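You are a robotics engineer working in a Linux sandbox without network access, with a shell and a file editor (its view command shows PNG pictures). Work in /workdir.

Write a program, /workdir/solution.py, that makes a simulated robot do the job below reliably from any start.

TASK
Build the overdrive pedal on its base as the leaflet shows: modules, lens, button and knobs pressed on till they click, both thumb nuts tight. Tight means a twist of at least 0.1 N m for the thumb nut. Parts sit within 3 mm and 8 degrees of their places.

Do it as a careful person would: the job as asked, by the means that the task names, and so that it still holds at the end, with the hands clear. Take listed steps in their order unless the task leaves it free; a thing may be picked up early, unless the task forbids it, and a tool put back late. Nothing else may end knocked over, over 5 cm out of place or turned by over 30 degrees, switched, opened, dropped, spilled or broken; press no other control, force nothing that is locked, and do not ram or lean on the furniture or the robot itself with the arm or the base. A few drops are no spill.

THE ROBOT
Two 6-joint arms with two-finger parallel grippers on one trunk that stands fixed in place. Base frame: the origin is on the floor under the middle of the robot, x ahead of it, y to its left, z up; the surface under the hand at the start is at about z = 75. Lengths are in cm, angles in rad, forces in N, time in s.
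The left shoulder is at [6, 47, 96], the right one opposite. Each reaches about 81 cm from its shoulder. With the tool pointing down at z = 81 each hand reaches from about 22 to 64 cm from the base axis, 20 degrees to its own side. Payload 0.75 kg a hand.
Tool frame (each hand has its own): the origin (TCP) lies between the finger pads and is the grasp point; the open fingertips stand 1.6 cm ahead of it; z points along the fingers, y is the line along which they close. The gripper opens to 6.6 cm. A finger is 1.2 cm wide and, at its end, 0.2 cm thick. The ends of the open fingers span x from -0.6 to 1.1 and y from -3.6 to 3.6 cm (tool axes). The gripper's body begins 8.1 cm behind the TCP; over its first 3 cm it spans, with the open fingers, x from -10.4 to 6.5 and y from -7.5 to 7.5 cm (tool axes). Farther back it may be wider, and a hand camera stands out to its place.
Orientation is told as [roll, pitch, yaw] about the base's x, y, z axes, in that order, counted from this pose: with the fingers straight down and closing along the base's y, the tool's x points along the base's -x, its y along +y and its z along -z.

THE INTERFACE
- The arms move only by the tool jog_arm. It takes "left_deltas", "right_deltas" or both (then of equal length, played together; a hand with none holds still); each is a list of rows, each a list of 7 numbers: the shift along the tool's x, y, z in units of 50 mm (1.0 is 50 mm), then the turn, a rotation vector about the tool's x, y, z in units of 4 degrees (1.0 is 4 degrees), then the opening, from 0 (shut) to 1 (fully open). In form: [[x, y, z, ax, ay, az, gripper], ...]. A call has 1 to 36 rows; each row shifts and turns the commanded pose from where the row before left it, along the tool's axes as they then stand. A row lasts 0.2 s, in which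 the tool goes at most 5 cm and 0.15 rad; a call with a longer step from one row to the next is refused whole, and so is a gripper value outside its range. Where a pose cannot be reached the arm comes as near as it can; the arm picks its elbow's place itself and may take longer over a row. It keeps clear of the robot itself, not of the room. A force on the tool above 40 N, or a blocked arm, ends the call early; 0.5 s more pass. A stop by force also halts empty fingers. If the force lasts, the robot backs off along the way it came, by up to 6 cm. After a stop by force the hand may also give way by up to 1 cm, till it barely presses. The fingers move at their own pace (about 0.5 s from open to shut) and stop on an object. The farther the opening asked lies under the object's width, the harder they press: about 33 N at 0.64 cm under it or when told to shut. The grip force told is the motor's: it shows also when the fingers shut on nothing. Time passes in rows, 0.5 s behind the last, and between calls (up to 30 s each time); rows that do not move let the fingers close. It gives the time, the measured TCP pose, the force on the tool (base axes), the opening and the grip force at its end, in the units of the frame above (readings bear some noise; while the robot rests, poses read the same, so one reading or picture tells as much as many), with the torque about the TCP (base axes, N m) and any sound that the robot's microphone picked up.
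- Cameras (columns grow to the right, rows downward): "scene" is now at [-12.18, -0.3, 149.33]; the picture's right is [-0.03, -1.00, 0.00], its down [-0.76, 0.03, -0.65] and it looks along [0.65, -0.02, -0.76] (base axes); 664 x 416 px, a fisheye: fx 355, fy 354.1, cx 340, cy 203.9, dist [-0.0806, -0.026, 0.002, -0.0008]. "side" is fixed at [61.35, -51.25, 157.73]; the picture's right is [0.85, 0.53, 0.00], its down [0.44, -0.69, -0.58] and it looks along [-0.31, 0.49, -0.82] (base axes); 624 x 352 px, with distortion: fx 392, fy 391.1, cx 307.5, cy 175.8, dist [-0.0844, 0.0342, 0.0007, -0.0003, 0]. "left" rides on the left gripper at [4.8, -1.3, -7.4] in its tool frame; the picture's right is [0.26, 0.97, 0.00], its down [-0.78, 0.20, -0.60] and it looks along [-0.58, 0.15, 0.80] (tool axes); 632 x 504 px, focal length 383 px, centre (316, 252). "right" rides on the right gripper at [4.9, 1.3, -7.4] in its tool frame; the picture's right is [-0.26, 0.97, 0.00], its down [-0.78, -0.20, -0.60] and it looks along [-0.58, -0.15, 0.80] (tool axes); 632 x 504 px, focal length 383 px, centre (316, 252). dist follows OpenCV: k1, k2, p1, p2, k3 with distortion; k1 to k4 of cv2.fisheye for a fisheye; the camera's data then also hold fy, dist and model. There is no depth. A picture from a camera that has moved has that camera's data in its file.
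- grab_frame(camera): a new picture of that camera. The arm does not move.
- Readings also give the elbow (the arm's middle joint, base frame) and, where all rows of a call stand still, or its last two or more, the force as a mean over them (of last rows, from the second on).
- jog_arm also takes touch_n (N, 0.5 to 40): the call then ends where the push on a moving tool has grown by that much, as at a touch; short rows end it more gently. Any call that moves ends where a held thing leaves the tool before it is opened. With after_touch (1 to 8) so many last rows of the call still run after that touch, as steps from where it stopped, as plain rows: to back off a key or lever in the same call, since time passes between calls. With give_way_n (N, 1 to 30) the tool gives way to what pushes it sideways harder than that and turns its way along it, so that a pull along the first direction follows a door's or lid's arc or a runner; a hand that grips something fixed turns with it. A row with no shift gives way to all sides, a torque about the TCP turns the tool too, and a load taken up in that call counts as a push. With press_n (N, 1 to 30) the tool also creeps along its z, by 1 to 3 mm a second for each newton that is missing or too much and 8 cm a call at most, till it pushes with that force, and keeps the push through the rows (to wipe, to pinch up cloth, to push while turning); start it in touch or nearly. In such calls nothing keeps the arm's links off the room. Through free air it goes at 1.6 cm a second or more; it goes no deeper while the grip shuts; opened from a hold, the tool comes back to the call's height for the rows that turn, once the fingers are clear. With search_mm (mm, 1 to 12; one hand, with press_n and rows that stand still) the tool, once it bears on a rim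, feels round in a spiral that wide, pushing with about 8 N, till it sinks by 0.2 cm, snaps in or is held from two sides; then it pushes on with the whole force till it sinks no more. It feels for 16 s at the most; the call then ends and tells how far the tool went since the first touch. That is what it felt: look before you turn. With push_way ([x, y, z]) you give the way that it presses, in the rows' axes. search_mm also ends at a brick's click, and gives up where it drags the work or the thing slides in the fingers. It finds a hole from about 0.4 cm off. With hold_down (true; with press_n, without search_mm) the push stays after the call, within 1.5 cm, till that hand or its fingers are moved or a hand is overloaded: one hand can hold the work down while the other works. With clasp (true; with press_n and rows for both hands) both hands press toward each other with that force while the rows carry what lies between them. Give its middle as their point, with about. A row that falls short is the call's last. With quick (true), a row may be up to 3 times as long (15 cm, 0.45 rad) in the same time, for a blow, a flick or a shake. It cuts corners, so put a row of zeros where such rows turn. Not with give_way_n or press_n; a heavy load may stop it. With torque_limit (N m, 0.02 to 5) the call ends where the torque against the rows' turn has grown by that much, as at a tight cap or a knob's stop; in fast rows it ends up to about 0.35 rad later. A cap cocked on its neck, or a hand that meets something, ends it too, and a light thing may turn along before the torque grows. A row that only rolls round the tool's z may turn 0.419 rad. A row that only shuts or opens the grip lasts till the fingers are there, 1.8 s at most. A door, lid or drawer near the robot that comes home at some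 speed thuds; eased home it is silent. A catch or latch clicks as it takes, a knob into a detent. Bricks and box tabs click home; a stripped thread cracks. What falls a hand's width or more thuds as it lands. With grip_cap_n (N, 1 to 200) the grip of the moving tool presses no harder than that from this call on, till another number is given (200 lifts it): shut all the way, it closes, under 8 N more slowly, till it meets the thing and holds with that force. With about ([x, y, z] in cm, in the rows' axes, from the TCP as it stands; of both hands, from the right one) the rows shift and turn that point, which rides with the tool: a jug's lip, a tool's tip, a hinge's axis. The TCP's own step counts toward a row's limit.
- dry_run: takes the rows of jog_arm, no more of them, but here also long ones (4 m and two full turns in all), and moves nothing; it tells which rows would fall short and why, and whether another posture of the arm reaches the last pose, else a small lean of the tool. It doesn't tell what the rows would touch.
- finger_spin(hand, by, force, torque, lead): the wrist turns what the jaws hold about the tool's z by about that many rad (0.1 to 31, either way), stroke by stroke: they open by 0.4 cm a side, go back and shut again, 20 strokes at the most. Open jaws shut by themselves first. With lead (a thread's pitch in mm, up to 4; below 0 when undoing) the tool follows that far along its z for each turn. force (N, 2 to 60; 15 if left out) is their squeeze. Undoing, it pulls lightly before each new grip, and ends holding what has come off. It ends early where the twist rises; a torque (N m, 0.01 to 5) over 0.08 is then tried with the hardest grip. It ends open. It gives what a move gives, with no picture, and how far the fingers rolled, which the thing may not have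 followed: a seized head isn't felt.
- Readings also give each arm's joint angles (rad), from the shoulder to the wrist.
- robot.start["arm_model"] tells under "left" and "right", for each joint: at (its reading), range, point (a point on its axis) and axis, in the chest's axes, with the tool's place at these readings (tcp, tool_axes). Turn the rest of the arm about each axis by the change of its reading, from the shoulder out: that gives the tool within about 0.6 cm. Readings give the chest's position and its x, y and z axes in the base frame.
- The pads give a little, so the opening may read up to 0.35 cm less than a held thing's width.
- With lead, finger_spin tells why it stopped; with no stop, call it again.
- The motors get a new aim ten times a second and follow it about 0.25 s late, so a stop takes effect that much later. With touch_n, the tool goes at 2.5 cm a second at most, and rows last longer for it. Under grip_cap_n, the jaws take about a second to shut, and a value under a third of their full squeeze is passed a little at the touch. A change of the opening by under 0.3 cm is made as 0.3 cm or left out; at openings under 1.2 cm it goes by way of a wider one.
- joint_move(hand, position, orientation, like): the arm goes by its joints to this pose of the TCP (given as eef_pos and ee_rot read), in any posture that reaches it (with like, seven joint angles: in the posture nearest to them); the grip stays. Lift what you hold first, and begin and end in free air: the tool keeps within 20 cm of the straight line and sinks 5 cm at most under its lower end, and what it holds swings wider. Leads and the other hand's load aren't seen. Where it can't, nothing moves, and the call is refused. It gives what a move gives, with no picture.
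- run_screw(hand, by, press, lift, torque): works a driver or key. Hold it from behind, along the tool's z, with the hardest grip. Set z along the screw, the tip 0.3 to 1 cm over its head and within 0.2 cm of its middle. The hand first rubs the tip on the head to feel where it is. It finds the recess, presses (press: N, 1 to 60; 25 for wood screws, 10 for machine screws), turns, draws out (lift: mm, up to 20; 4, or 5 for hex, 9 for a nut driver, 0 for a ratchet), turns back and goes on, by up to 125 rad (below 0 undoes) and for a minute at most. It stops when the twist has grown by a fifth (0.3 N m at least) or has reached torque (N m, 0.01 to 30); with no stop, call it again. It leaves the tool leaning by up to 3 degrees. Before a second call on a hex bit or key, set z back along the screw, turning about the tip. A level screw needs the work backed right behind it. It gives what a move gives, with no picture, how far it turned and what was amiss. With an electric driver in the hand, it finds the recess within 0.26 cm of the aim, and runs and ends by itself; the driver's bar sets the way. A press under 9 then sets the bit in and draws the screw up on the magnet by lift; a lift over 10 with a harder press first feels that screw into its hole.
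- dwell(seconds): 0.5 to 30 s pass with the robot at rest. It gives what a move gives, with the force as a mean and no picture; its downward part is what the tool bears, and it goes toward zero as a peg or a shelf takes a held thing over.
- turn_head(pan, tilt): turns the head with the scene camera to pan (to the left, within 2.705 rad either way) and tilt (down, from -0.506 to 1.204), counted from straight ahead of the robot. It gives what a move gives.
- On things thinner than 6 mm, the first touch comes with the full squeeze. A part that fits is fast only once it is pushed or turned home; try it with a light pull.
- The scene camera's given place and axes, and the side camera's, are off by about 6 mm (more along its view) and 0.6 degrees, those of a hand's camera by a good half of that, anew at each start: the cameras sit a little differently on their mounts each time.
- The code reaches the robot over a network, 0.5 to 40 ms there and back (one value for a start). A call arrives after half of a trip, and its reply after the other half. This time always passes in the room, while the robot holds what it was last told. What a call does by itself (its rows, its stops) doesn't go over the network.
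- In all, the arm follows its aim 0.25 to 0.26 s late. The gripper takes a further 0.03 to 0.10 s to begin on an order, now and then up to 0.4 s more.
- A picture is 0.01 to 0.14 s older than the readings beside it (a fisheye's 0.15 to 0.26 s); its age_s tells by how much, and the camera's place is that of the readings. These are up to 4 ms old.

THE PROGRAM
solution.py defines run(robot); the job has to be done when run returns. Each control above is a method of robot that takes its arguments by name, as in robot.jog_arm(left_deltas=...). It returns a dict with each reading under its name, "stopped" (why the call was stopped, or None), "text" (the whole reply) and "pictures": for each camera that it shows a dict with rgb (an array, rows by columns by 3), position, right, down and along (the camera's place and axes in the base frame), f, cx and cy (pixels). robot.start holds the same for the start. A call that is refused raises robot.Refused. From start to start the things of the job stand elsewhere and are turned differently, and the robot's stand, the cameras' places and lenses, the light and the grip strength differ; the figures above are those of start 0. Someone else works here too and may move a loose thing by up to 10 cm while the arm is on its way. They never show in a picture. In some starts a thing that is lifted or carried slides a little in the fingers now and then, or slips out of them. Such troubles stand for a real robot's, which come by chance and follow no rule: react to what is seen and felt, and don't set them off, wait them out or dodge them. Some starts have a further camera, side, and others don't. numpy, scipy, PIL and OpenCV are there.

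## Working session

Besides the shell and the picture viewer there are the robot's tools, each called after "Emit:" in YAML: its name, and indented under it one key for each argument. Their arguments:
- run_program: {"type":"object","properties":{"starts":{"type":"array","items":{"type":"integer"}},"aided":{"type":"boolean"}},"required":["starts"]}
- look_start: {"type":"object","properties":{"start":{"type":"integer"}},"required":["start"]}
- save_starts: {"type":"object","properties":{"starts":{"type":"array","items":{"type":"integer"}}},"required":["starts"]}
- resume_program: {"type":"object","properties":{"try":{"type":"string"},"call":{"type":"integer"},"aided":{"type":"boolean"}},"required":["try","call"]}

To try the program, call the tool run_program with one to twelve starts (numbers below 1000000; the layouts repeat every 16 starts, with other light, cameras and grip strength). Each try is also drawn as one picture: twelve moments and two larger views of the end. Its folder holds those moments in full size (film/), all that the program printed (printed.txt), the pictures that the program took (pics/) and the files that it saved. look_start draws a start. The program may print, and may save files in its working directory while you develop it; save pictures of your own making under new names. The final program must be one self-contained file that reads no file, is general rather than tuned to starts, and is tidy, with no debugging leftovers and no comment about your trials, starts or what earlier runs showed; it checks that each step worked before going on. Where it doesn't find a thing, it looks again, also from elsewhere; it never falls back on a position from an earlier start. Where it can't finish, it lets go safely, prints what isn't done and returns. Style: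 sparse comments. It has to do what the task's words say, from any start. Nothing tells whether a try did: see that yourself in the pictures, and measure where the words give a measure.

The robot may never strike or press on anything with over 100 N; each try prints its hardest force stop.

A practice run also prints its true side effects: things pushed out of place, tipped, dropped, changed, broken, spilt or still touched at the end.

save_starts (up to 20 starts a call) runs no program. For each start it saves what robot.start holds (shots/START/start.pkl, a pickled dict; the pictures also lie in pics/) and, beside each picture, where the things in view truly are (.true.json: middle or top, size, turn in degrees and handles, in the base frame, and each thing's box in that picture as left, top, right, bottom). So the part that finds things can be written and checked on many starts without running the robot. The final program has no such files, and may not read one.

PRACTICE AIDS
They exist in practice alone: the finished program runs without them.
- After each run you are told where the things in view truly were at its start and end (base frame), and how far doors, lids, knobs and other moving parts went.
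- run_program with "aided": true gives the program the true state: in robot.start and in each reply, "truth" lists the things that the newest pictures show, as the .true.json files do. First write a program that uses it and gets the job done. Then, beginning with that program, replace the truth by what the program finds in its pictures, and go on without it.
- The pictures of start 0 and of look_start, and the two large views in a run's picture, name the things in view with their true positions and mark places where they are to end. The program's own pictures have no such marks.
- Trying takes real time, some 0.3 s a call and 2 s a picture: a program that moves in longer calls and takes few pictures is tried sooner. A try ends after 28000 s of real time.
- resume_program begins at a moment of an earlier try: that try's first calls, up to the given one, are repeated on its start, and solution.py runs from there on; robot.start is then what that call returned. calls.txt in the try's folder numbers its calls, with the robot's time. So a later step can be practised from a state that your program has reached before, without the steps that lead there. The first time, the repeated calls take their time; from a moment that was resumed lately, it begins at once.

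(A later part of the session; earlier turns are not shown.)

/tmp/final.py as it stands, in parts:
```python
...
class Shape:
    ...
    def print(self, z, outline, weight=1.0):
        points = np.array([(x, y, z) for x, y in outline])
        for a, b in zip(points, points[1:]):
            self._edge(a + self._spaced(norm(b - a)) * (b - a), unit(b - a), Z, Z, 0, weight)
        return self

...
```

Emit:
run_program:
  starts: [200,201,202,203,204,205,206,207,208,209,210,211]

```text
start 200: the program ran to its end; ended at 1772 s after 1073 calls; force stops 0; side effects: none; picture: runs/049_start200/film.png
truly, at the start (base frame, cm): block battery middle [36.3, -21.5, 76.7], turned -62.0 degrees; long spacer middle [36.7, 13.3, 76.8], turned 103.0 degrees; long spacer middle [50.3, 28.8, 76.8], turned -82.0 degrees; pedal circuit board middle [52.0, 0.0, 78.8], turned -90.0 degrees; short spacer middle [35.0, 10.4, 76.7], turned 47.0 degrees; short spacer middle [47.8, 9.9, 76.7], turned 84.0 degrees; pedal cover middle [40.2, 29.4, 78.2], turned -64.0 degrees; tone module middle [46.6, -14.0, 76.5], turned -42.0 degrees; tone module middle [51.1, -29.0, 76.5], turned 7.0 degrees; tone module middle [53.4, -13.9, 76.5], turned -115.0 degrees; thumb nut middle [42.4, -16.0, 76.5], turned -90.0 degrees; thumb nut middle [43.7, -26.6, 76.5], turned 20.0 degrees; lamp lens middle [53.8, -31.0, 76.4], turned -90.0 degrees; foot button middle [42.7, -40.8, 76.5], turned -36.0 degrees; pedal knob middle [45.6, -32.4, 76.8], turned -87.0 degrees; pedal knob middle [47.7, -21.4, 76.8], turned -90.0 degrees
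truly, at the end (base frame, cm): block battery middle [42.7, -0.1, 77.2], turned -90.0 degrees; long spacer middle [42.8, 9.4, 77.3], turned 103.0 degrees; long spacer middle [42.7, -9.6, 77.3], turned -97.0 degrees; pedal circuit board middle [42.7, -0.1, 80.2], turned -90.0 degrees; short spacer middle [42.7, 9.4, 79.2], turned 33.0 degrees; pedal cover middle [42.7, -0.1, 78.7], turned -90.0 degrees; tone module middle [42.7, 4.6, 79.2], turned -90.0 degrees; tone module middle [42.7, 1.2, 79.2], turned 90.0 degrees; tone module middle [42.7, -3.3, 79.2], turned 90.0 degrees; thumb nut middle [42.7, 9.4, 81.0], turned -134.0 degrees; thumb nut middle [42.7, -9.6, 81.0], turned 32.0 degrees; foot button middle [42.7, -6.5, 81.9], turned -7.0 degrees; pedal knob middle [42.7, -0.5, 81.4], turned -73.0 degrees; pedal knob middle [42.7, 6.3, 81.4], turned -76.0 degrees; pedal knob middle [42.7, 2.9, 81.4], turned -143.0 degrees; letter middle [46.8, -55.0, 75.2], turned -178.0 degrees
truly, parts that move: adding machine one key slides from 0 (shut) to 3 (open) mm: -0 at the start, -0 to -0 on the way, -0 at the end; label printer print key slides from 0 (shut) to 3 (open) mm: -0 at the start, -0 to -0 on the way, -0 at the end; adding machine zero key slides from 0 (shut) to 3 (open) mm: -0 at the start, -0 to -0 on the way, -0 at the end; adding machine total key slides from 0 (shut) to 3 (open) mm: -0 at the start, -0 to -0 on the way, -0 at the end
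Trying again, as the red module did not click.
Trying again, as the blue module did not click.
The pedal is built.

start 201: the program ran to its end; ended at 1524 s after 938 calls; force stops 0; side effects: none; picture: runs/049_start201/film.png
truly, at the start (base frame, cm): block battery middle [38.4, -16.1, 76.7], turned 83.0 degrees; long spacer middle [35.5, 41.8, 76.8], turned 108.0 degrees; long spacer middle [45.8, 28.9, 76.8], turned 158.0 degrees; pedal circuit board middle [52.0, 15.0, 78.8], turned -90.0 degrees; short spacer middle [40.7, 44.2, 76.7], turned -94.0 degrees; pedal cover middle [53.6, 45.4, 78.2], turned -91.0 degrees; tone module middle [53.1, -5.2, 76.5], turned -67.0 degrees; tone module middle [45.7, -17.4, 76.5], turned 85.0 degrees; tone module middle [53.8, -1.0, 76.6], turned -87.0 degrees; thumb nut middle [49.9, -15.3, 76.5], turned 24.0 degrees; thumb nut middle [42.7, -9.7, 76.5], turned -54.0 degrees; lamp lens middle [45.4, -13.8, 76.4], turned 10.0 degrees; foot button middle [50.8, -25.6, 76.5], turned -156.0 degrees; pedal knob middle [47.7, -1.0, 76.8], turned -90.0 degrees; pedal knob middle [42.8, -2.3, 76.8], turned -134.0 degrees; pedal knob middle [50.9, -11.5, 76.8], turned -34.0 degrees
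truly, at the end (base frame, cm): block battery middle [42.6, 15.1, 77.2], turned -90.0 degrees; long spacer middle [42.7, 5.6, 77.3], turned 63.0 degrees; long spacer middle [42.6, 24.5, 77.3], turned 142.0 degrees; pedal circuit board middle [42.6, 15.1, 80.2], turned -90.0 degrees; short spacer middle [42.6, 5.6, 79.2], turned -154.0 degrees; pedal cover middle [42.6, 15.1, 78.7], turned -90.0 degrees; tone module middle [42.6, 19.8, 79.2], turned 90.0 degrees; tone module middle [42.6, 16.4, 79.2], turned 90.0 degrees; tone module middle [42.6, 11.9, 79.2], turned -90.0 degrees; thumb nut middle [42.6, 5.6, 81.0], turned 19.0 degrees; thumb nut middle [42.6, 24.6, 81.0], turned -77.0 degrees; lamp lens middle [42.6, 11.7, 80.9], turned 10.0 degrees; foot button middle [42.6, 8.7, 81.9], turned -142.0 degrees; pedal knob middle [42.6, 21.5, 81.4], turned -75.0 degrees; pedal knob middle [42.6, 18.1, 81.4], turned -133.0 degrees; pedal knob middle [42.6, 14.7, 81.4], turned -1.0 degrees
The pedal is built.

start 202: the program ran to its end; ended at 1799 s after 1092 calls; force stops 0; side effects: none; picture: runs/049_start202/film.png
truly, at the start (base frame, cm): block battery middle [35.5, -8.9, 76.7], turned 108.0 degrees; long spacer middle [36.6, 1.3, 76.8], turned -67.0 degrees; long spacer middle [46.6, 15.2, 76.8], turned 0.0 degrees; pedal circuit board middle [52.0, 0.0, 78.8], turned -90.0 degrees; short spacer middle [34.1, 20.3, 76.7], turned 66.0 degrees; short spacer middle [45.5, 27.0, 76.7], turned -134.0 degrees; pedal cover middle [51.8, 25.5, 78.2], turned -90.0 degrees; tone module middle [43.4, -25.5, 76.5], turned -78.0 degrees; tone module middle [47.8, -12.7, 76.5], turned 89.0 degrees; tone module middle [50.3, -30.6, 76.5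], turned -109.0 degrees; thumb nut middle [44.1, -13.3, 76.5], turned -79.0 degrees; thumb nut middle [50.1, -27.3, 76.5], turned -86.0 degrees; lamp lens middle [45.3, -20.3, 76.4], turned 77.0 degrees; foot button middle [44.8, -41.1, 76.5], turned 34.0 degrees; pedal knob middle [47.7, -16.0, 76.8], turned -90.0 degrees; pedal knob middle [53.3, -18.5, 76.8], turned 104.0 degrees
truly, at the end (base frame, cm): block battery middle [42.6, 0.0, 77.2], turned -90.0 degrees; long spacer middle [42.8, -9.5, 77.3], turned -89.0 degrees; long spacer middle [42.7, 9.5, 77.3], turned -49.0 degrees; pedal circuit board middle [42.7, 0.0, 80.2], turned -90.0 degrees; short spacer middle [42.7, 9.5, 79.2], turned 52.0 degrees; short spacer middle [42.7, -9.5, 79.2], turned -154.0 degrees; pedal cover middle [42.7, 0.0, 78.7], turned -90.0 degrees; tone module middle [42.7, 4.7, 79.2], turned -90.0 degrees; tone module middle [42.7, 1.3, 79.2], turned 90.0 degrees; tone module middle [42.7, -3.2, 79.2], turned 90.0 degrees; thumb nut middle [42.7, 9.5, 81.0], turned -104.0 degrees; thumb nut middle [42.7, -9.5, 81.0], turned -95.0 degrees; foot button middle [42.7, -6.4, 81.9], turned 78.0 degrees; pedal knob middle [42.7, 6.4, 81.4], turned -78.0 degrees; pedal knob middle [42.7, 3.0, 81.4], turned 127.0 degrees; pedal knob middle [42.7, -0.4, 81.4], turned 17.0 degrees
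Trying again, as the red module did not click.
Trying again, as the blue module did not click.
Trying again, as the cover went missing.
Trying again, as the knob went missing.
The pedal is built.

start 203: the program ran to its end; ended at 1381 s after 853 calls; force stops 0; side effects: none; picture: runs/049_start203/film.png
truly, at the start (base frame, cm): block battery middle [37.7, -22.1, 76.7], turned -93.0 degrees; long spacer middle [37.1, 29.1, 76.8], turned -86.0 degrees; long spacer middle [45.9, 33.6, 76.8], turned -29.0 degrees; pedal circuit board middle [52.0, 0.0, 78.8], turned -90.0 degrees; short spacer middle [25.7, -4.6, 75.8], turned 7.0 degrees; short spacer middle [40.6, 24.5, 76.7], turned -34.0 degrees; pedal cover middle [51.8, 25.5, 78.2], turned -90.0 degrees; tone module middle [53.8, -21.0, 76.6], turned -82.0 degrees; tone module middle [52.0, -32.3, 76.5], turned 55.0 degrees; tone module middle [53.8, -16.0, 76.6], turned -87.0 degrees; thumb nut middle [53.6, -12.9, 76.5], turned -92.0 degrees; thumb nut middle [52.7, -27.7, 76.5], turned 124.0 degrees; lamp lens middle [42.4, -15.0, 76.4], turned 150.0 degrees; foot button middle [44.4, -34.1, 76.5], turned -157.0 degrees; pedal knob middle [47.7, -16.0, 76.8], turned -90.0 degrees; pedal knob middle [42.1, -19.6, 76.8], turned -58.0 degrees
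truly, at the end (base frame, cm): block battery middle [42.6, -0.1, 77.2], turned -90.0 degrees; long spacer middle [42.7, -9.6, 77.3], turned -45.0 degrees; pedal circuit board middle [42.6, -0.1, 80.2], turned -90.0 degrees; short spacer middle [42.6, -9.6, 79.2], turned 6.0 degrees; short spacer middle [42.7, 9.4, 79.2], turned -65.0 degrees; pedal cover middle [42.6, 0.0, 78.7], turned -90.0 degrees; tone module middle [42.7, 4.6, 79.2], turned -90.0 degrees; tone module middle [42.6, 1.2, 79.2], turned 90.0 degrees; tone module middle [42.6, -3.3, 79.2], turned -91.0 degrees; thumb nut middle [42.7, 9.4, 81.0], turned -64.0 degrees; thumb nut middle [42.7, -9.6, 81.0], turned 133.0 degrees; lamp lens middle [42.6, -3.4, 80.9], turned -164.0 degrees; foot button middle [42.6, -6.5, 81.9], turned -128.0 degrees; pedal knob middle [42.7, 6.3, 81.4], turned -78.0 degrees; pedal knob middle [42.6, 2.9, 81.4], turned -44.0 degrees; pedal knob middle [42.6, -0.5, 81.4], turned 106.0 degrees
The pedal is built.

start 204: the program ran to its end; ended at 1900 s after 1075 calls; force stops 0; side effects: none; picture: runs/049_start204/film.png
truly, at the start (base frame, cm): block battery middle [43.5, -21.3, 76.7], turned -165.0 degrees; long spacer middle [39.7, 32.8, 76.8], turned -4.0 degrees; long spacer middle [46.3, 34.0, 76.8], turned -52.0 degrees; pedal circuit board middle [57.0, 10.0, 78.8], turned -90.0 degrees; short spacer middle [36.7, 8.9, 75.6], turned -133.0 degrees; pedal cover middle [55.8, 34.4, 78.2], turned -98.0 degrees; tone module middle [56.9, -11.2, 76.5], turned -137.0 degrees; tone module middle [56.9, -17.9, 76.5], turned -69.0 degrees; tone module middle [58.8, -6.0, 76.6], turned -87.0 degrees; thumb nut middle [50.6, -7.6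, 76.5], turned 178.0 degrees; thumb nut middle [47.4, -11.0, 76.5], turned -90.0 degrees; lamp lens middle [54.1, -4.0, 76.4], turned 98.0 degrees; foot button middle [54.0, -29.1, 76.5], turned -160.0 degrees; pedal knob middle [52.8, -15.2, 76.8], turned 180.0 degrees; pedal knob middle [49.2, -20.9, 76.8], turned 25.0 degrees; pedal knob middle [48.2, -14.7, 76.8], turned 46.0 degrees
truly, at the end (base frame, cm): block battery middle [47.6, 10.0, 77.2], turned -90.0 degrees; pedal circuit board middle [47.7, 10.0, 80.2], turned -90.0 degrees; short spacer middle [47.7, 19.5, 79.2], turned 116.0 degrees; pedal cover middle [47.6, 10.1, 78.7], turned -90.0 degrees; tone module middle [47.7, 14.7, 79.2], turned 90.0 degrees; tone module middle [47.7, 11.3, 79.2], turned 90.0 degrees; tone module middle [47.7, 6.8, 79.2], turned -91.0 degrees; thumb nut middle [47.7, 19.5, 81.0], turned -172.0 degrees; thumb nut middle [47.7, 0.5, 81.0], turned -130.0 degrees; lamp lens middle [47.6, 6.7, 80.9], turned 110.0 degrees; foot button middle [47.6, 3.6, 81.9], turned -132.0 degrees; pedal knob middle [47.7, 13.0, 81.4], turned -163.0 degrees; pedal knob middle [47.7, 9.6, 81.4], turned 24.0 degrees; pedal knob middle [47.7, 16.4, 81.4], turned 73.0 degrees; letter middle [51.8, -45.0, 75.2], turned -178.0 degrees; letter middle [51.8, -45.0, 75.1], turned 180.0 degrees
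truly, parts that move: adding machine zero key slides from 0 (shut) to 3 (open) mm: -0 at the start, -0 to -0 on the way, -0 at the end; adding machine total key slides from 0 (shut) to 3 (open) mm: -0 at the start, -0 to -0 on the way, -0 at the end; adding machine one key slides from 0 (shut) to 3 (open) mm: -0 at the start, -0 to -0 on the way, -0 at the end; adding machine plus key slides from 0 (shut) to 3 (open) mm: -0 at the start, -0 to -0 on the way, -0 at the end
Trying again, as the long spacer went missing.
The pedal is built.

start 205: the program ran to its end; ended at 2014 s after 1085 calls; force stops 0; side effects: none; picture: runs/049_start205/film.png
truly, at the start (base frame, cm): block battery middle [39.3, -17.5, 76.7], turned -77.0 degrees; long spacer middle [34.1, 14.5, 76.8], turned 149.0 degrees; long spacer middle [46.8, 34.1, 76.8], turned -89.0 degrees; pedal circuit board middle [52.0, 10.0, 78.8], turned -90.0 degrees; short spacer middle [33.8, 25.5, 76.7], turned -98.0 degrees; short spacer middle [50.2, 25.4, 76.7], turned 109.0 degrees; pedal cover middle [44.0, 42.6, 78.2], turned 160.0 degrees; tone module middle [52.4, -12.4, 76.5], turned 144.0 degrees; tone module middle [50.0, -20.1, 76.5], turned 177.0 degrees; tone module middle [53.4, -7.6, 76.5], turned -100.0 degrees; thumb nut middle [44.0, -20.9, 76.5], turned -132.0 degrees; thumb nut middle [44.0, -9.2, 76.5], turned -82.0 degrees; lamp lens middle [53.8, -21.0, 76.4], turned -90.0 degrees; foot button middle [47.7, -26.7, 76.5], turned -77.0 degrees; pedal knob middle [45.8, -5.4, 76.8], turned 6.0 degrees; pedal knob middle [47.7, -11.4, 76.8], turned -90.0 degrees
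truly, at the end (base frame, cm): block battery middle [42.7, 10.0, 77.2], turned -90.0 degrees; long spacer middle [42.8, 19.4, 77.3], turned 163.0 degrees; long spacer middle [42.8, 0.5, 77.3], turned -105.0 degrees; pedal circuit board middle [42.7, 10.0, 80.2], turned -90.0 degrees; short spacer middle [42.7, 0.5, 79.2], turned -130.0 degrees; short spacer middle [42.8, 19.5, 79.2], turned 76.0 degrees; pedal cover middle [42.7, 10.0, 78.7], turned -90.0 degrees; tone module middle [42.7, 14.7, 79.2], turned 90.0 degrees; tone module middle [42.7, 11.3, 79.2], turned 90.0 degrees; tone module middle [42.7, 6.8, 79.2], turned -90.0 degrees; thumb nut middle [42.8, 0.5, 81.0], turned -137.0 degrees; thumb nut middle [42.8, 19.5, 81.0], turned -120.0 degrees; lamp lens middle [42.7, 6.6, 80.9], turned -30.0 degrees; foot button middle [42.7, 3.6, 81.9], turned -50.0 degrees; pedal knob middle [42.7, 16.4, 81.4], turned 23.0 degrees; pedal knob middle [42.7, 13.0, 81.4], turned -86.0 degrees
Trying again, as the red module did not click.
Trying again, as the yellow module did not click.
The pedal is built.

start 206: the program ran to its end; ended at 1779 s after 1053 calls; force stops 0; side effects: none; picture: runs/049_start206/film.png
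truly, at the start (base frame, cm): block battery middle [35.5, -15.9, 76.7], turned 49.0 degrees; long spacer middle [31.9, 15.6, 75.6], turned 70.0 degrees; long spacer middle [41.2, 17.4, 76.8], turned -123.0 degrees; pedal circuit board middle [52.0, 0.0, 78.8], turned -90.0 degrees; short spacer middle [35.1, 21.5, 76.7], turned 142.0 degrees; short spacer middle [49.6, 18.7, 76.7], turned -45.0 degrees; pedal cover middle [45.7, 33.0, 78.2], turned 159.0 degrees; tone module middle [42.9, -21.2, 76.5], turned -19.0 degrees; tone module middle [43.1, -25.7, 76.5], turned 102.0 degrees; tone module middle [47.0, -32.3, 76.5], turned -163.0 degrees; thumb nut middle [42.4, -16.0, 76.5], turned -90.0 degrees; thumb nut middle [48.9, -14.1, 76.5], turned 44.0 degrees; lamp lens middle [50.1, -30.4, 76.4], turned 22.0 degrees; foot button middle [52.8, -37.8, 76.5], turned 48.0 degrees; pedal knob middle [53.0, -25.8, 76.8], turned 48.0 degrees; pedal knob middle [49.8, -21.7, 76.8], turned -178.0 degrees
truly, at the end (base frame, cm): block battery middle [42.7, -0.1, 77.2], turned -90.0 degrees; long spacer middle [42.8, -9.6, 77.3], turned -10.0 degrees; long spacer middle [42.7, 9.4, 77.3], turned -170.0 degrees; pedal circuit board middle [42.7, -0.1, 80.2], turned -90.0 degrees; short spacer middle [42.7, -9.6, 79.2], turned 78.0 degrees; short spacer middle [42.8, 9.4, 79.2], turned -78.0 degrees; pedal cover middle [42.7, 0.0, 78.7], turned -90.0 degrees; tone module middle [42.8, 4.6, 79.2], turned 90.0 degrees; tone module middle [42.7, 1.2, 79.2], turned 90.0 degrees; tone module middle [42.7, -3.3, 79.2], turned -90.0 degrees; thumb nut middle [42.7, -9.6, 81.0], turned -113.0 degrees; thumb nut middle [42.7, 9.4, 81.0], turned 27.0 degrees; lamp lens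 middle [42.7, -3.4, 80.9], turned 96.0 degrees; foot button middle [42.7, -6.5, 81.9], turned 78.0 degrees; pedal knob middle [42.8, 2.9, 81.4], turned 76.0 degrees; pedal knob middle [42.8, 6.3, 81.4], turned -150.0 degrees
Trying again, as the yellow module did not click.
Trying again, as the blue module did not click.
The pedal is built.

start 207: the program ran to its end; ended at 1585 s after 961 calls; force stops 0; side effects: none; picture: runs/049_start207/film.png
truly, at the start (base frame, cm): block battery middle [41.0, -20.7, 76.7], turned 46.0 degrees; long spacer middle [29.1, 35.1, 75.9], turned 39.0 degrees; long spacer middle [49.9, 29.2, 76.8], turned 144.0 degrees; pedal circuit board middle [52.0, 15.0, 78.8], turned -90.0 degrees; short spacer middle [37.2, 17.9, 76.7], turned 105.0 degrees; short spacer middle [41.9, 38.2, 76.7], turned 134.0 degrees; pedal cover middle [50.9, 44.7, 78.2], turned -81.0 degrees; tone module middle [52.6, -7.8, 76.5], turned -62.0 degrees; tone module middle [53.8, -11.0, 76.6], turned -96.0 degrees; tone module middle [53.8, -1.0, 76.6], turned -87.0 degrees; thumb nut middle [46.4, -6.2, 76.5], turned 55.0 degrees; thumb nut middle [47.1, -2.5, 76.5], turned -119.0 degrees; lamp lens middle [50.9, -14.1, 76.4], turned 79.0 degrees; foot button middle [47.9, -20.9, 76.5], turned 163.0 degrees; pedal knob middle [43.0, -0.2, 76.8], turned 179.0 degrees; pedal knob middle [42.5, -10.7, 76.8], turned 90.0 degrees
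truly, at the end (base frame, cm): block battery middle [42.6, 15.1, 77.2], turned -90.0 degrees; long spacer middle [42.7, 5.5, 77.3], turned 24.0 degrees; long spacer middle [42.6, 24.5, 77.3], turned 139.0 degrees; pedal circuit board middle [42.7, 15.0, 80.2], turned -90.0 degrees; short spacer middle [42.7, 24.5, 79.2], turned 82.0 degrees; short spacer middle [42.7, 5.5, 79.2], turned 82.0 degrees; pedal cover middle [42.6, 15.1, 78.7], turned -90.0 degrees; tone module middle [42.7, 19.7, 79.2], turned -90.0 degrees; tone module middle [42.7, 16.3, 79.2], turned -90.0 degrees; tone module middle [42.7, 11.8, 79.2], turned -90.0 degrees; thumb nut middle [42.7, 5.5, 81.0], turned 49.0 degrees; thumb nut middle [42.7, 24.5, 81.0], turned -138.0 degrees; lamp lens middle [42.6, 11.7, 80.9], turned 93.0 degrees; foot button middle [42.7, 8.6, 81.9], turned 164.0 degrees; pedal knob middle [42.7, 21.4, 81.4], turned -164.0 degrees; pedal knob middle [42.7, 18.0, 81.4], turned 89.0 degrees
The pedal is built.

start 208: the program ran to its end; ended at 1846 s after 1116 calls; force stops 0; side effects: none; picture: runs/049_start208/film.png
truly, at the start (base frame, cm): block battery middle [35.0, -25.1, 76.7], turned -85.0 degrees; long spacer middle [34.1, 17.0, 76.8], turned 104.0 degrees; long spacer middle [40.4, 36.5, 76.8], turned 125.0 degrees; pedal circuit board middle [52.0, 5.0, 78.8], turned -90.0 degrees; short spacer middle [37.0, 15.4, 76.7], turned -59.0 degrees; short spacer middle [46.1, 34.3, 76.7], turned -54.0 degrees; pedal cover middle [51.8, 30.5, 78.2], turned -90.0 degrees; tone module middle [53.4, -18.2, 76.5], turned 93.0 degrees; tone module middle [53.8, -21.0, 76.6], turned -96.0 degrees; tone module middle [44.3, -25.2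, 76.5], turned 1.0 degrees; thumb nut middle [44.2, -15.0, 76.5], turned -47.0 degrees; thumb nut middle [53.7, -14.7, 76.5], turned 18.0 degrees; lamp lens middle [42.5, -19.2, 76.4], turned -23.0 degrees; foot button middle [44.3, -31.6, 76.5], turned 173.0 degrees; pedal knob middle [49.5, -10.4, 76.8], turned 159.0 degrees; pedal knob middle [48.5, -15.8, 76.8], turned 88.0 degrees
truly, at the end (base frame, cm): block battery middle [42.5, 4.8, 77.2], turned -90.0 degrees; long spacer middle [42.6, 14.2, 77.3], turned 104.0 degrees; pedal circuit board middle [42.6, 4.8, 80.2], turned -90.0 degrees; short spacer middle [42.6, 14.3, 79.2], turned -141.0 degrees; pedal cover middle [42.5, 4.8, 78.7], turned -90.0 degrees; tone module middle [42.6, 9.5, 79.2], turned -90.0 degrees; tone module middle [42.6, 6.1, 79.2], turned -91.0 degrees; tone module middle [42.6, 1.6, 79.2], turned 89.0 degrees; thumb nut middle [42.6, 14.3, 81.0], turned -85.0 degrees; thumb nut middle [42.6, -4.7, 81.0], turned 35.0 degrees; lamp lens middle [42.5, 1.4, 80.9], turned 33.0 degrees; foot button middle [42.5, -1.6, 81.9], turned -160.0 degrees; pedal knob middle [42.6, 11.2, 81.4], turned 167.0 degrees; pedal knob middle [42.6, 7.8, 81.4], turned 127.0 degrees; pedal knob middle [42.6, 4.4, 81.4], turned 163.0 degrees; letter middle [46.8, -50.0, 75.2], turned -178.0 degrees
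truly, parts that move: adding machine zero key slides from 0 (shut) to 3 (open) mm: -0 at the start, -0 to -0 on the way, -0 at the end; adding machine total key slides from 0 (shut) to 3 (open) mm: -0 at the start, -0 to -0 on the way, -0 at the end; adding machine one key slides from 0 (shut) to 3 (open) mm: -0 at the start, -0 to -0 on the way, -0 at the end
Trying again, as the long spacer went missing.
Trying again, as the long spacer went missing.
Trying again, as the red module did not click.
Trying again, as the blue module went missing.
Trying again, as the short spacer went missing.
The pedal is built.

start 209: the program ran to its end; ended at 1597 s after 950 calls; force stops 0; side effects: none; picture: runs/049_start209/film.png
truly, at the start (base frame, cm): block battery middle [34.5, -15.7, 76.7], turned -109.0 degrees; long spacer middle [36.1, 5.0, 76.8], turned 135.0 degrees; long spacer middle [45.6, 24.1, 76.8], turned 106.0 degrees; pedal circuit board middle [52.0, 0.0, 78.8], turned -90.0 degrees; short spacer middle [32.0, 15.6, 75.8], turned 136.0 degrees; short spacer middle [46.5, 14.1, 76.7], turned -64.0 degrees; pedal cover middle [51.8, 25.5, 78.2], turned -90.0 degrees; tone module middle [53.0, -12.6, 76.5], turned 72.0 degrees; tone module middle [51.1, -21.0, 76.5], turned 54.0 degrees; tone module middle [45.0, -30.2, 76.5], turned 65.0 degrees; thumb nut middle [48.8, -12.7, 76.5], turned 79.0 degrees; thumb nut middle [42.7, -26.0, 76.5], turned 17.0 degrees; lamp lens middle [53.8, -31.0, 76.4], turned -90.0 degrees; foot button middle [44.1, -35.2, 76.5], turned -169.0 degrees; pedal knob middle [52.9, -25.6, 76.8], turned 111.0 degrees; pedal knob middle [53.8, -17.4, 76.8], turned -93.0 degrees
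truly, at the end (base frame, cm): block battery middle [42.7, 0.0, 77.2], turned -90.0 degrees; long spacer middle [42.7, 9.5, 77.3], turned 149.0 degrees; long spacer middle [42.7, -9.5, 77.3], turned 108.0 degrees; pedal circuit board middle [42.7, 0.0, 80.2], turned -90.0 degrees; short spacer middle [42.7, -9.5, 79.2], turned 61.0 degrees; short spacer middle [42.7, 9.5, 79.2], turned -130.0 degrees; pedal cover middle [42.7, 0.0, 78.7], turned -90.0 degrees; tone module middle [42.7, 4.7, 79.2], turned 90.0 degrees; tone module middle [42.7, 1.3, 79.2], turned 90.0 degrees; tone module middle [42.7, -3.2, 79.2], turned -90.0 degrees; thumb nut middle [42.7, 9.5, 81.0], turned 8.0 degrees; thumb nut middle [42.7, -9.5, 81.0], turned -4.0 degrees; lamp lens middle [42.7, -3.4, 80.9], turned -18.0 degrees; foot button middle [42.7, -6.4, 81.9], turned -140.0 degrees; pedal knob middle [42.7, -0.4, 81.4], turned 141.0 degrees; pedal knob middle [42.7, 6.4, 81.4], turned -33.0 degrees
Trying again, as the blue module did not click.
Trying again, as no free way for the right arm.
The pedal is built.

start 210: the program ran to its end; ended at 1787 s after 1082 calls; force stops 1, the hardest at 42 N; side effects: none; picture: runs/049_start210/film.png
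truly, at the start (base frame, cm): block battery middle [42.6, -28.4, 76.7], turned -29.0 degrees; long spacer middle [33.9, 18.5, 75.9], turned 102.0 degrees; long spacer middle [56.0, 20.2, 76.8], turned 2.0 degrees; pedal circuit board middle [57.0, 0.0, 78.8], turned -90.0 degrees; short spacer middle [41.4, 16.1, 76.7], turned -50.0 degrees; short spacer middle [52.6, 20.7, 76.7], turned -135.0 degrees; pedal cover middle [47.4, 32.6, 78.2], turned 23.0 degrees; tone module middle [53.4, -19.4, 76.5], turned -99.0 degrees; tone module middle [57.3, -16.4, 76.5], turned -157.0 degrees; tone module middle [47.9, -29.6, 76.5], turned -26.0 degrees; thumb nut middle [47.4, -16.0, 76.5], turned -90.0 degrees; thumb nut middle [51.9, -23.1, 76.5], turned -42.0 degrees; lamp lens middle [57.0, -22.6, 76.4], turned 149.0 degrees; foot button middle [48.8, -36.4, 76.5], turned 146.0 degrees; pedal knob middle [52.8, -13.7, 76.8], turned -5.0 degrees; pedal knob middle [58.1, -25.8, 76.8], turned -179.0 degrees
truly, at the end (base frame, cm): block battery middle [47.7, -0.2, 77.2], turned -90.0 degrees; long spacer middle [47.7, -9.6, 77.3], turned -124.0 degrees; pedal circuit board middle [47.7, -0.1, 80.2], turned -90.0 degrees; pedal cover middle [47.7, -0.1, 78.7], turned -90.0 degrees; tone module middle [47.7, 4.6, 79.2], turned 89.0 degrees; tone module middle [47.7, 1.2, 79.2], turned 90.0 degrees; tone module middle [47.7, -3.3, 79.2], turned -90.0 degrees; thumb nut middle [47.7, 9.4, 81.0], turned -127.0 degrees; thumb nut middle [47.7, -9.6, 81.0], turned -45.0 degrees; lamp lens middle [47.6, -3.5, 80.9], turned -174.0 degrees; foot button middle [47.7, -6.5, 81.9], turned 174.0 degrees; pedal knob middle [47.7, 6.3, 81.4], turned 10.0 degrees; pedal knob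 middle [47.7, -0.5, 81.4], turned -151.0 degrees; pedal knob middle [47.7, 2.9, 81.4], turned -73.0 degrees; letter middle [51.8, -55.0, 75.2], turned -178.0 degrees; letter middle [51.8, -55.0, 75.1], turned 180.0 degrees
truly, parts that move: adding machine zero key slides from 0 (shut) to 3 (open) mm: -0 at the start, -0 to -0 on the way, -0 at the end; adding machine total key slides from 0 (shut) to 3 (open) mm: -0 at the start, -0 to -0 on the way, -0 at the end; adding machine one key slides from 0 (shut) to 3 (open) mm: -0 at the start, -0 to -0 on the way, -0 at the end; label printer print key slides from 0 (shut) to 3 (open) mm: -0 at the start, -0 to -0 on the way, -0 at the end
Trying again, as the long spacer went missing.
Trying again, as the red module did not click.
Trying again, as the yellow module did not click.
The pedal is built.

start 211: the program ran to its end; ended at 1477 s after 900 calls; force stops 0; side effects: none; picture: runs/049_start211/film.png
truly, at the start (base frame, cm): block battery middle [39.9, -28.9, 76.7], turned 50.0 degrees; long spacer middle [36.1, 26.8, 76.8], turned 136.0 degrees; long spacer middle [50.8, 18.3, 76.8], turned -155.0 degrees; pedal circuit board middle [52.0, 0.0, 78.8], turned -90.0 degrees; short spacer middle [31.4, 8.8, 75.8], turned -115.0 degrees; pedal cover middle [46.3, 33.8, 78.2], turned -85.0 degrees; tone module middle [53.2, -12.8, 76.5], turned -154.0 degrees; tone module middle [53.8, -26.0, 76.6], turned -96.0 degrees; tone module middle [53.8, -16.0, 76.6], turned -87.0 degrees; thumb nut middle [43.1, -17.2, 76.5], turned -169.0 degrees; thumb nut middle [42.4, -21.0, 76.5], turned -90.0 degrees; lamp lens middle [53.8, -31.0, 76.4], turned -90.0 degrees; foot button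 middle [50.3, -38.4, 76.5], turned 47.0 degrees; pedal knob middle [47.7, -16.0, 76.8], turned -90.0 degrees; pedal knob middle [47.7, -21.4, 76.8], turned -90.0 degrees; pedal knob middle [46.8, -28.9, 76.8], turned 11.0 degrees
truly, at the end (base frame, cm): block battery middle [42.6, -0.1, 77.2], turned -90.0 degrees; long spacer middle [42.7, -9.6, 77.3], turned 149.0 degrees; long spacer middle [42.7, 9.4, 77.3], turned -167.0 degrees; pedal circuit board middle [42.7, 0.0, 80.2], turned -90.0 degrees; short spacer middle [42.7, 9.4, 79.2], turned -157.0 degrees; pedal cover middle [42.6, 0.0, 78.7], turned -90.0 degrees; tone module middle [42.7, 4.7, 79.2], turned -90.0 degrees; tone module middle [42.7, 1.3, 79.2], turned -90.0 degrees; tone module middle [42.7, -3.2, 79.2], turned -90.0 degrees; thumb nut middle [42.7, 9.4, 81.0], turned 171.0 degrees; thumb nut middle [42.7, -9.6, 81.0], turned -109.0 degrees; lamp lens middle [42.6, -3.4, 80.9], turned -13.0 degrees; foot button middle [42.6, -6.4, 81.9], turned 77.0 degrees; pedal knob middle [42.7, 6.4, 81.4], turned -76.0 degrees; pedal knob middle [42.7, 3.0, 81.4], turned -76.0 degrees; pedal knob middle [42.7, -0.4, 81.4], turned 25.0 degrees
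The pedal is built.
```

```bash
cd /workdir; ls runs/049_start208 runs/049_start208/film; ls runs/049_start208/pics | wc -l; ls runs/049_start208/pics | tail -5; head -c 600 runs/049_start208/calls.txt; grep -c . runs/049_start208/calls.txt
```

```text
runs/049_start208:
calls.txt
film
film.png
pics
printed.txt
solution.py

runs/049_start208/film:
00_0s.png
01_59s.png
02_101s.png
03_177s.png
04_315s.png
05_436s.png
06_669s.png
07_876s.png
08_1087s.png
09_1347s.png
10_1578s.png
11_1846s.png
732
996_left.png
998_right.json
998_right.png
999_left.json
999_left.png
1 2.8 s jog_arm
2 4.4 s jog_arm
3 4.4 s grab_frame
4 9.8 s jog_arm
5 13.1 s jog_arm
6 13.1 s grab_frame
7 18.0 s jog_arm
8 20.4 s jog_arm
9 20.4 s grab_frame
10 25.0 s jog_arm
11 25.9 s jog_arm
12 25.9 s grab_frame
13 27.2 s jog_arm
14 28.2 s jog_arm
15 28.2 s grab_frame
16 29.5 s jog_arm
17 30.4 s jog_arm
18 30.4 s grab_frame
19 36.5 s jog_arm
20 36.5 s grab_frame
21 40.5 s jog_arm
22 40.5 s grab_frame
23 43.5 s jog_arm
24 43.5 s grab_frame
25 46.2 s jog_arm
26 46.2 s grab_frame
27 51.6 s jog_arm
28 51.7 s grab_frame
29 56.2 s jog_arm
30 56.2 s grab_frame
31 58.9 s jog_arm
32 58.9 s grab_fram1116
```

View /workdir/runs/049_start208/film.png

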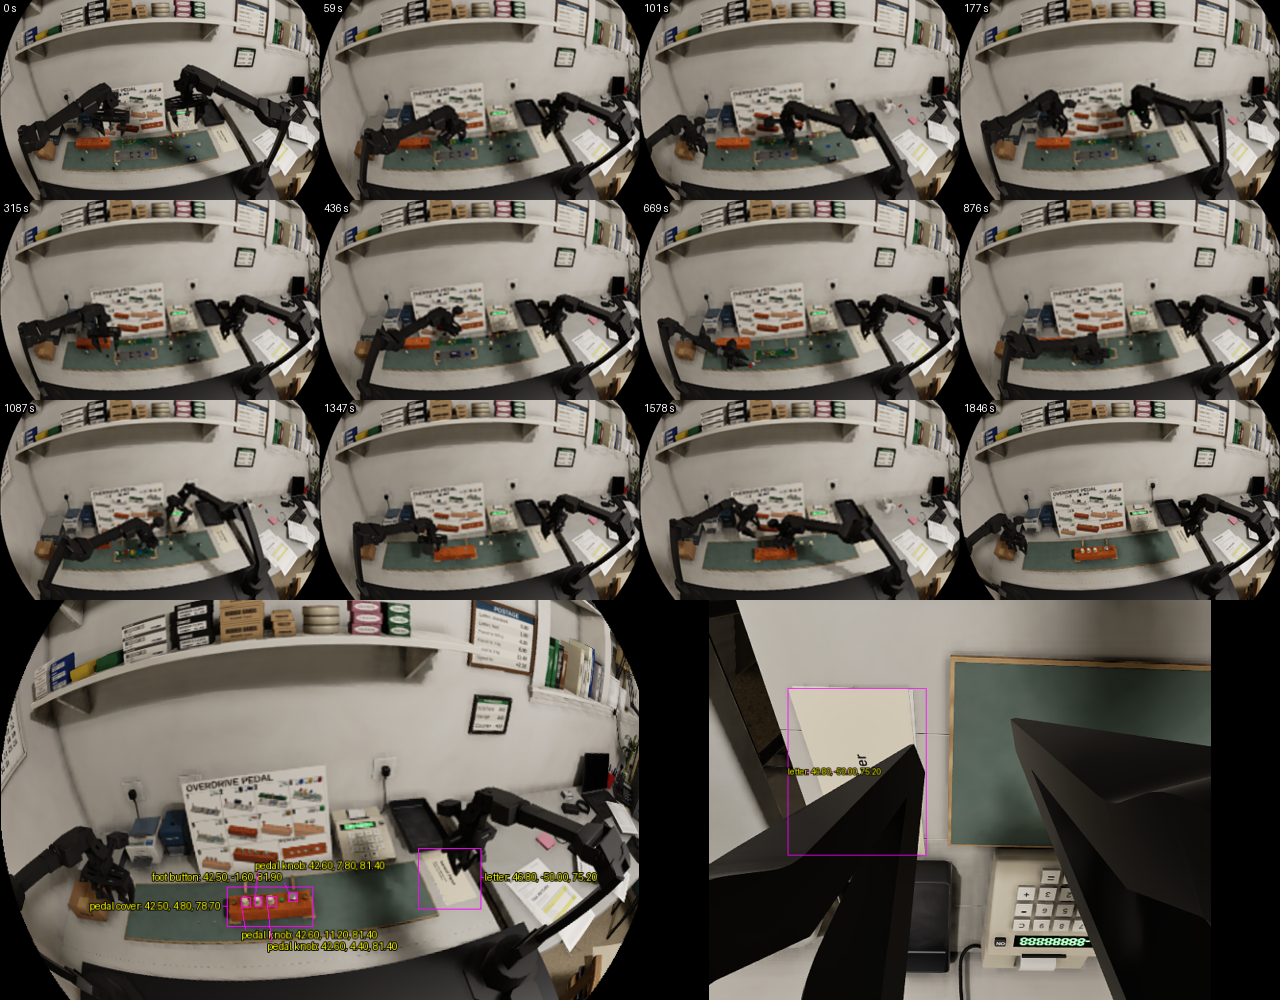

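```bash
cd /workdir; cat > /tmp/last.py <<'E'
import sys,glob,cv2,numpy as np,re,os
def pics(run): return sorted(glob.glob(f'/workdir/runs/{run}/pics/*.png'),key=lambda f:int(os.path.basename(f).split('_')[0]))
if __name__=='__main__':
    P=pics(sys.argv[1]);idx=[int(a) for a in sys.argv[3:]];cols=int(sys.argv[2]);ims=[]
    print(len(P))
    for i in idx:
        im=cv2.rotate(cv2.imread(P[i]),cv2.ROTATE_180);cv2.putText(im,f'{i} '+os.path.basename(P[i]),(3,14),0,.5,(0,255,255),1);ims.append(im)
    while len(ims)%cols: ims.append(ims[0]*0)
    cv2.imwrite('/tmp/a.png',np.vstack([np.hstack(ims[r:r+cols]) for r in range(0,len(ims),cols)]))
E
python /tmp/last.py 049_start208 2 -1 -2 -30 -31; cat runs/049_start208/printed.txt
```

```text
366
Trying again, as the long spacer went missing.
Trying again, as the long spacer went missing.
Trying again, as the red module did not click.
Trying again, as the blue module went missing.
Trying again, as the short spacer went missing.
The pedal is built.
```

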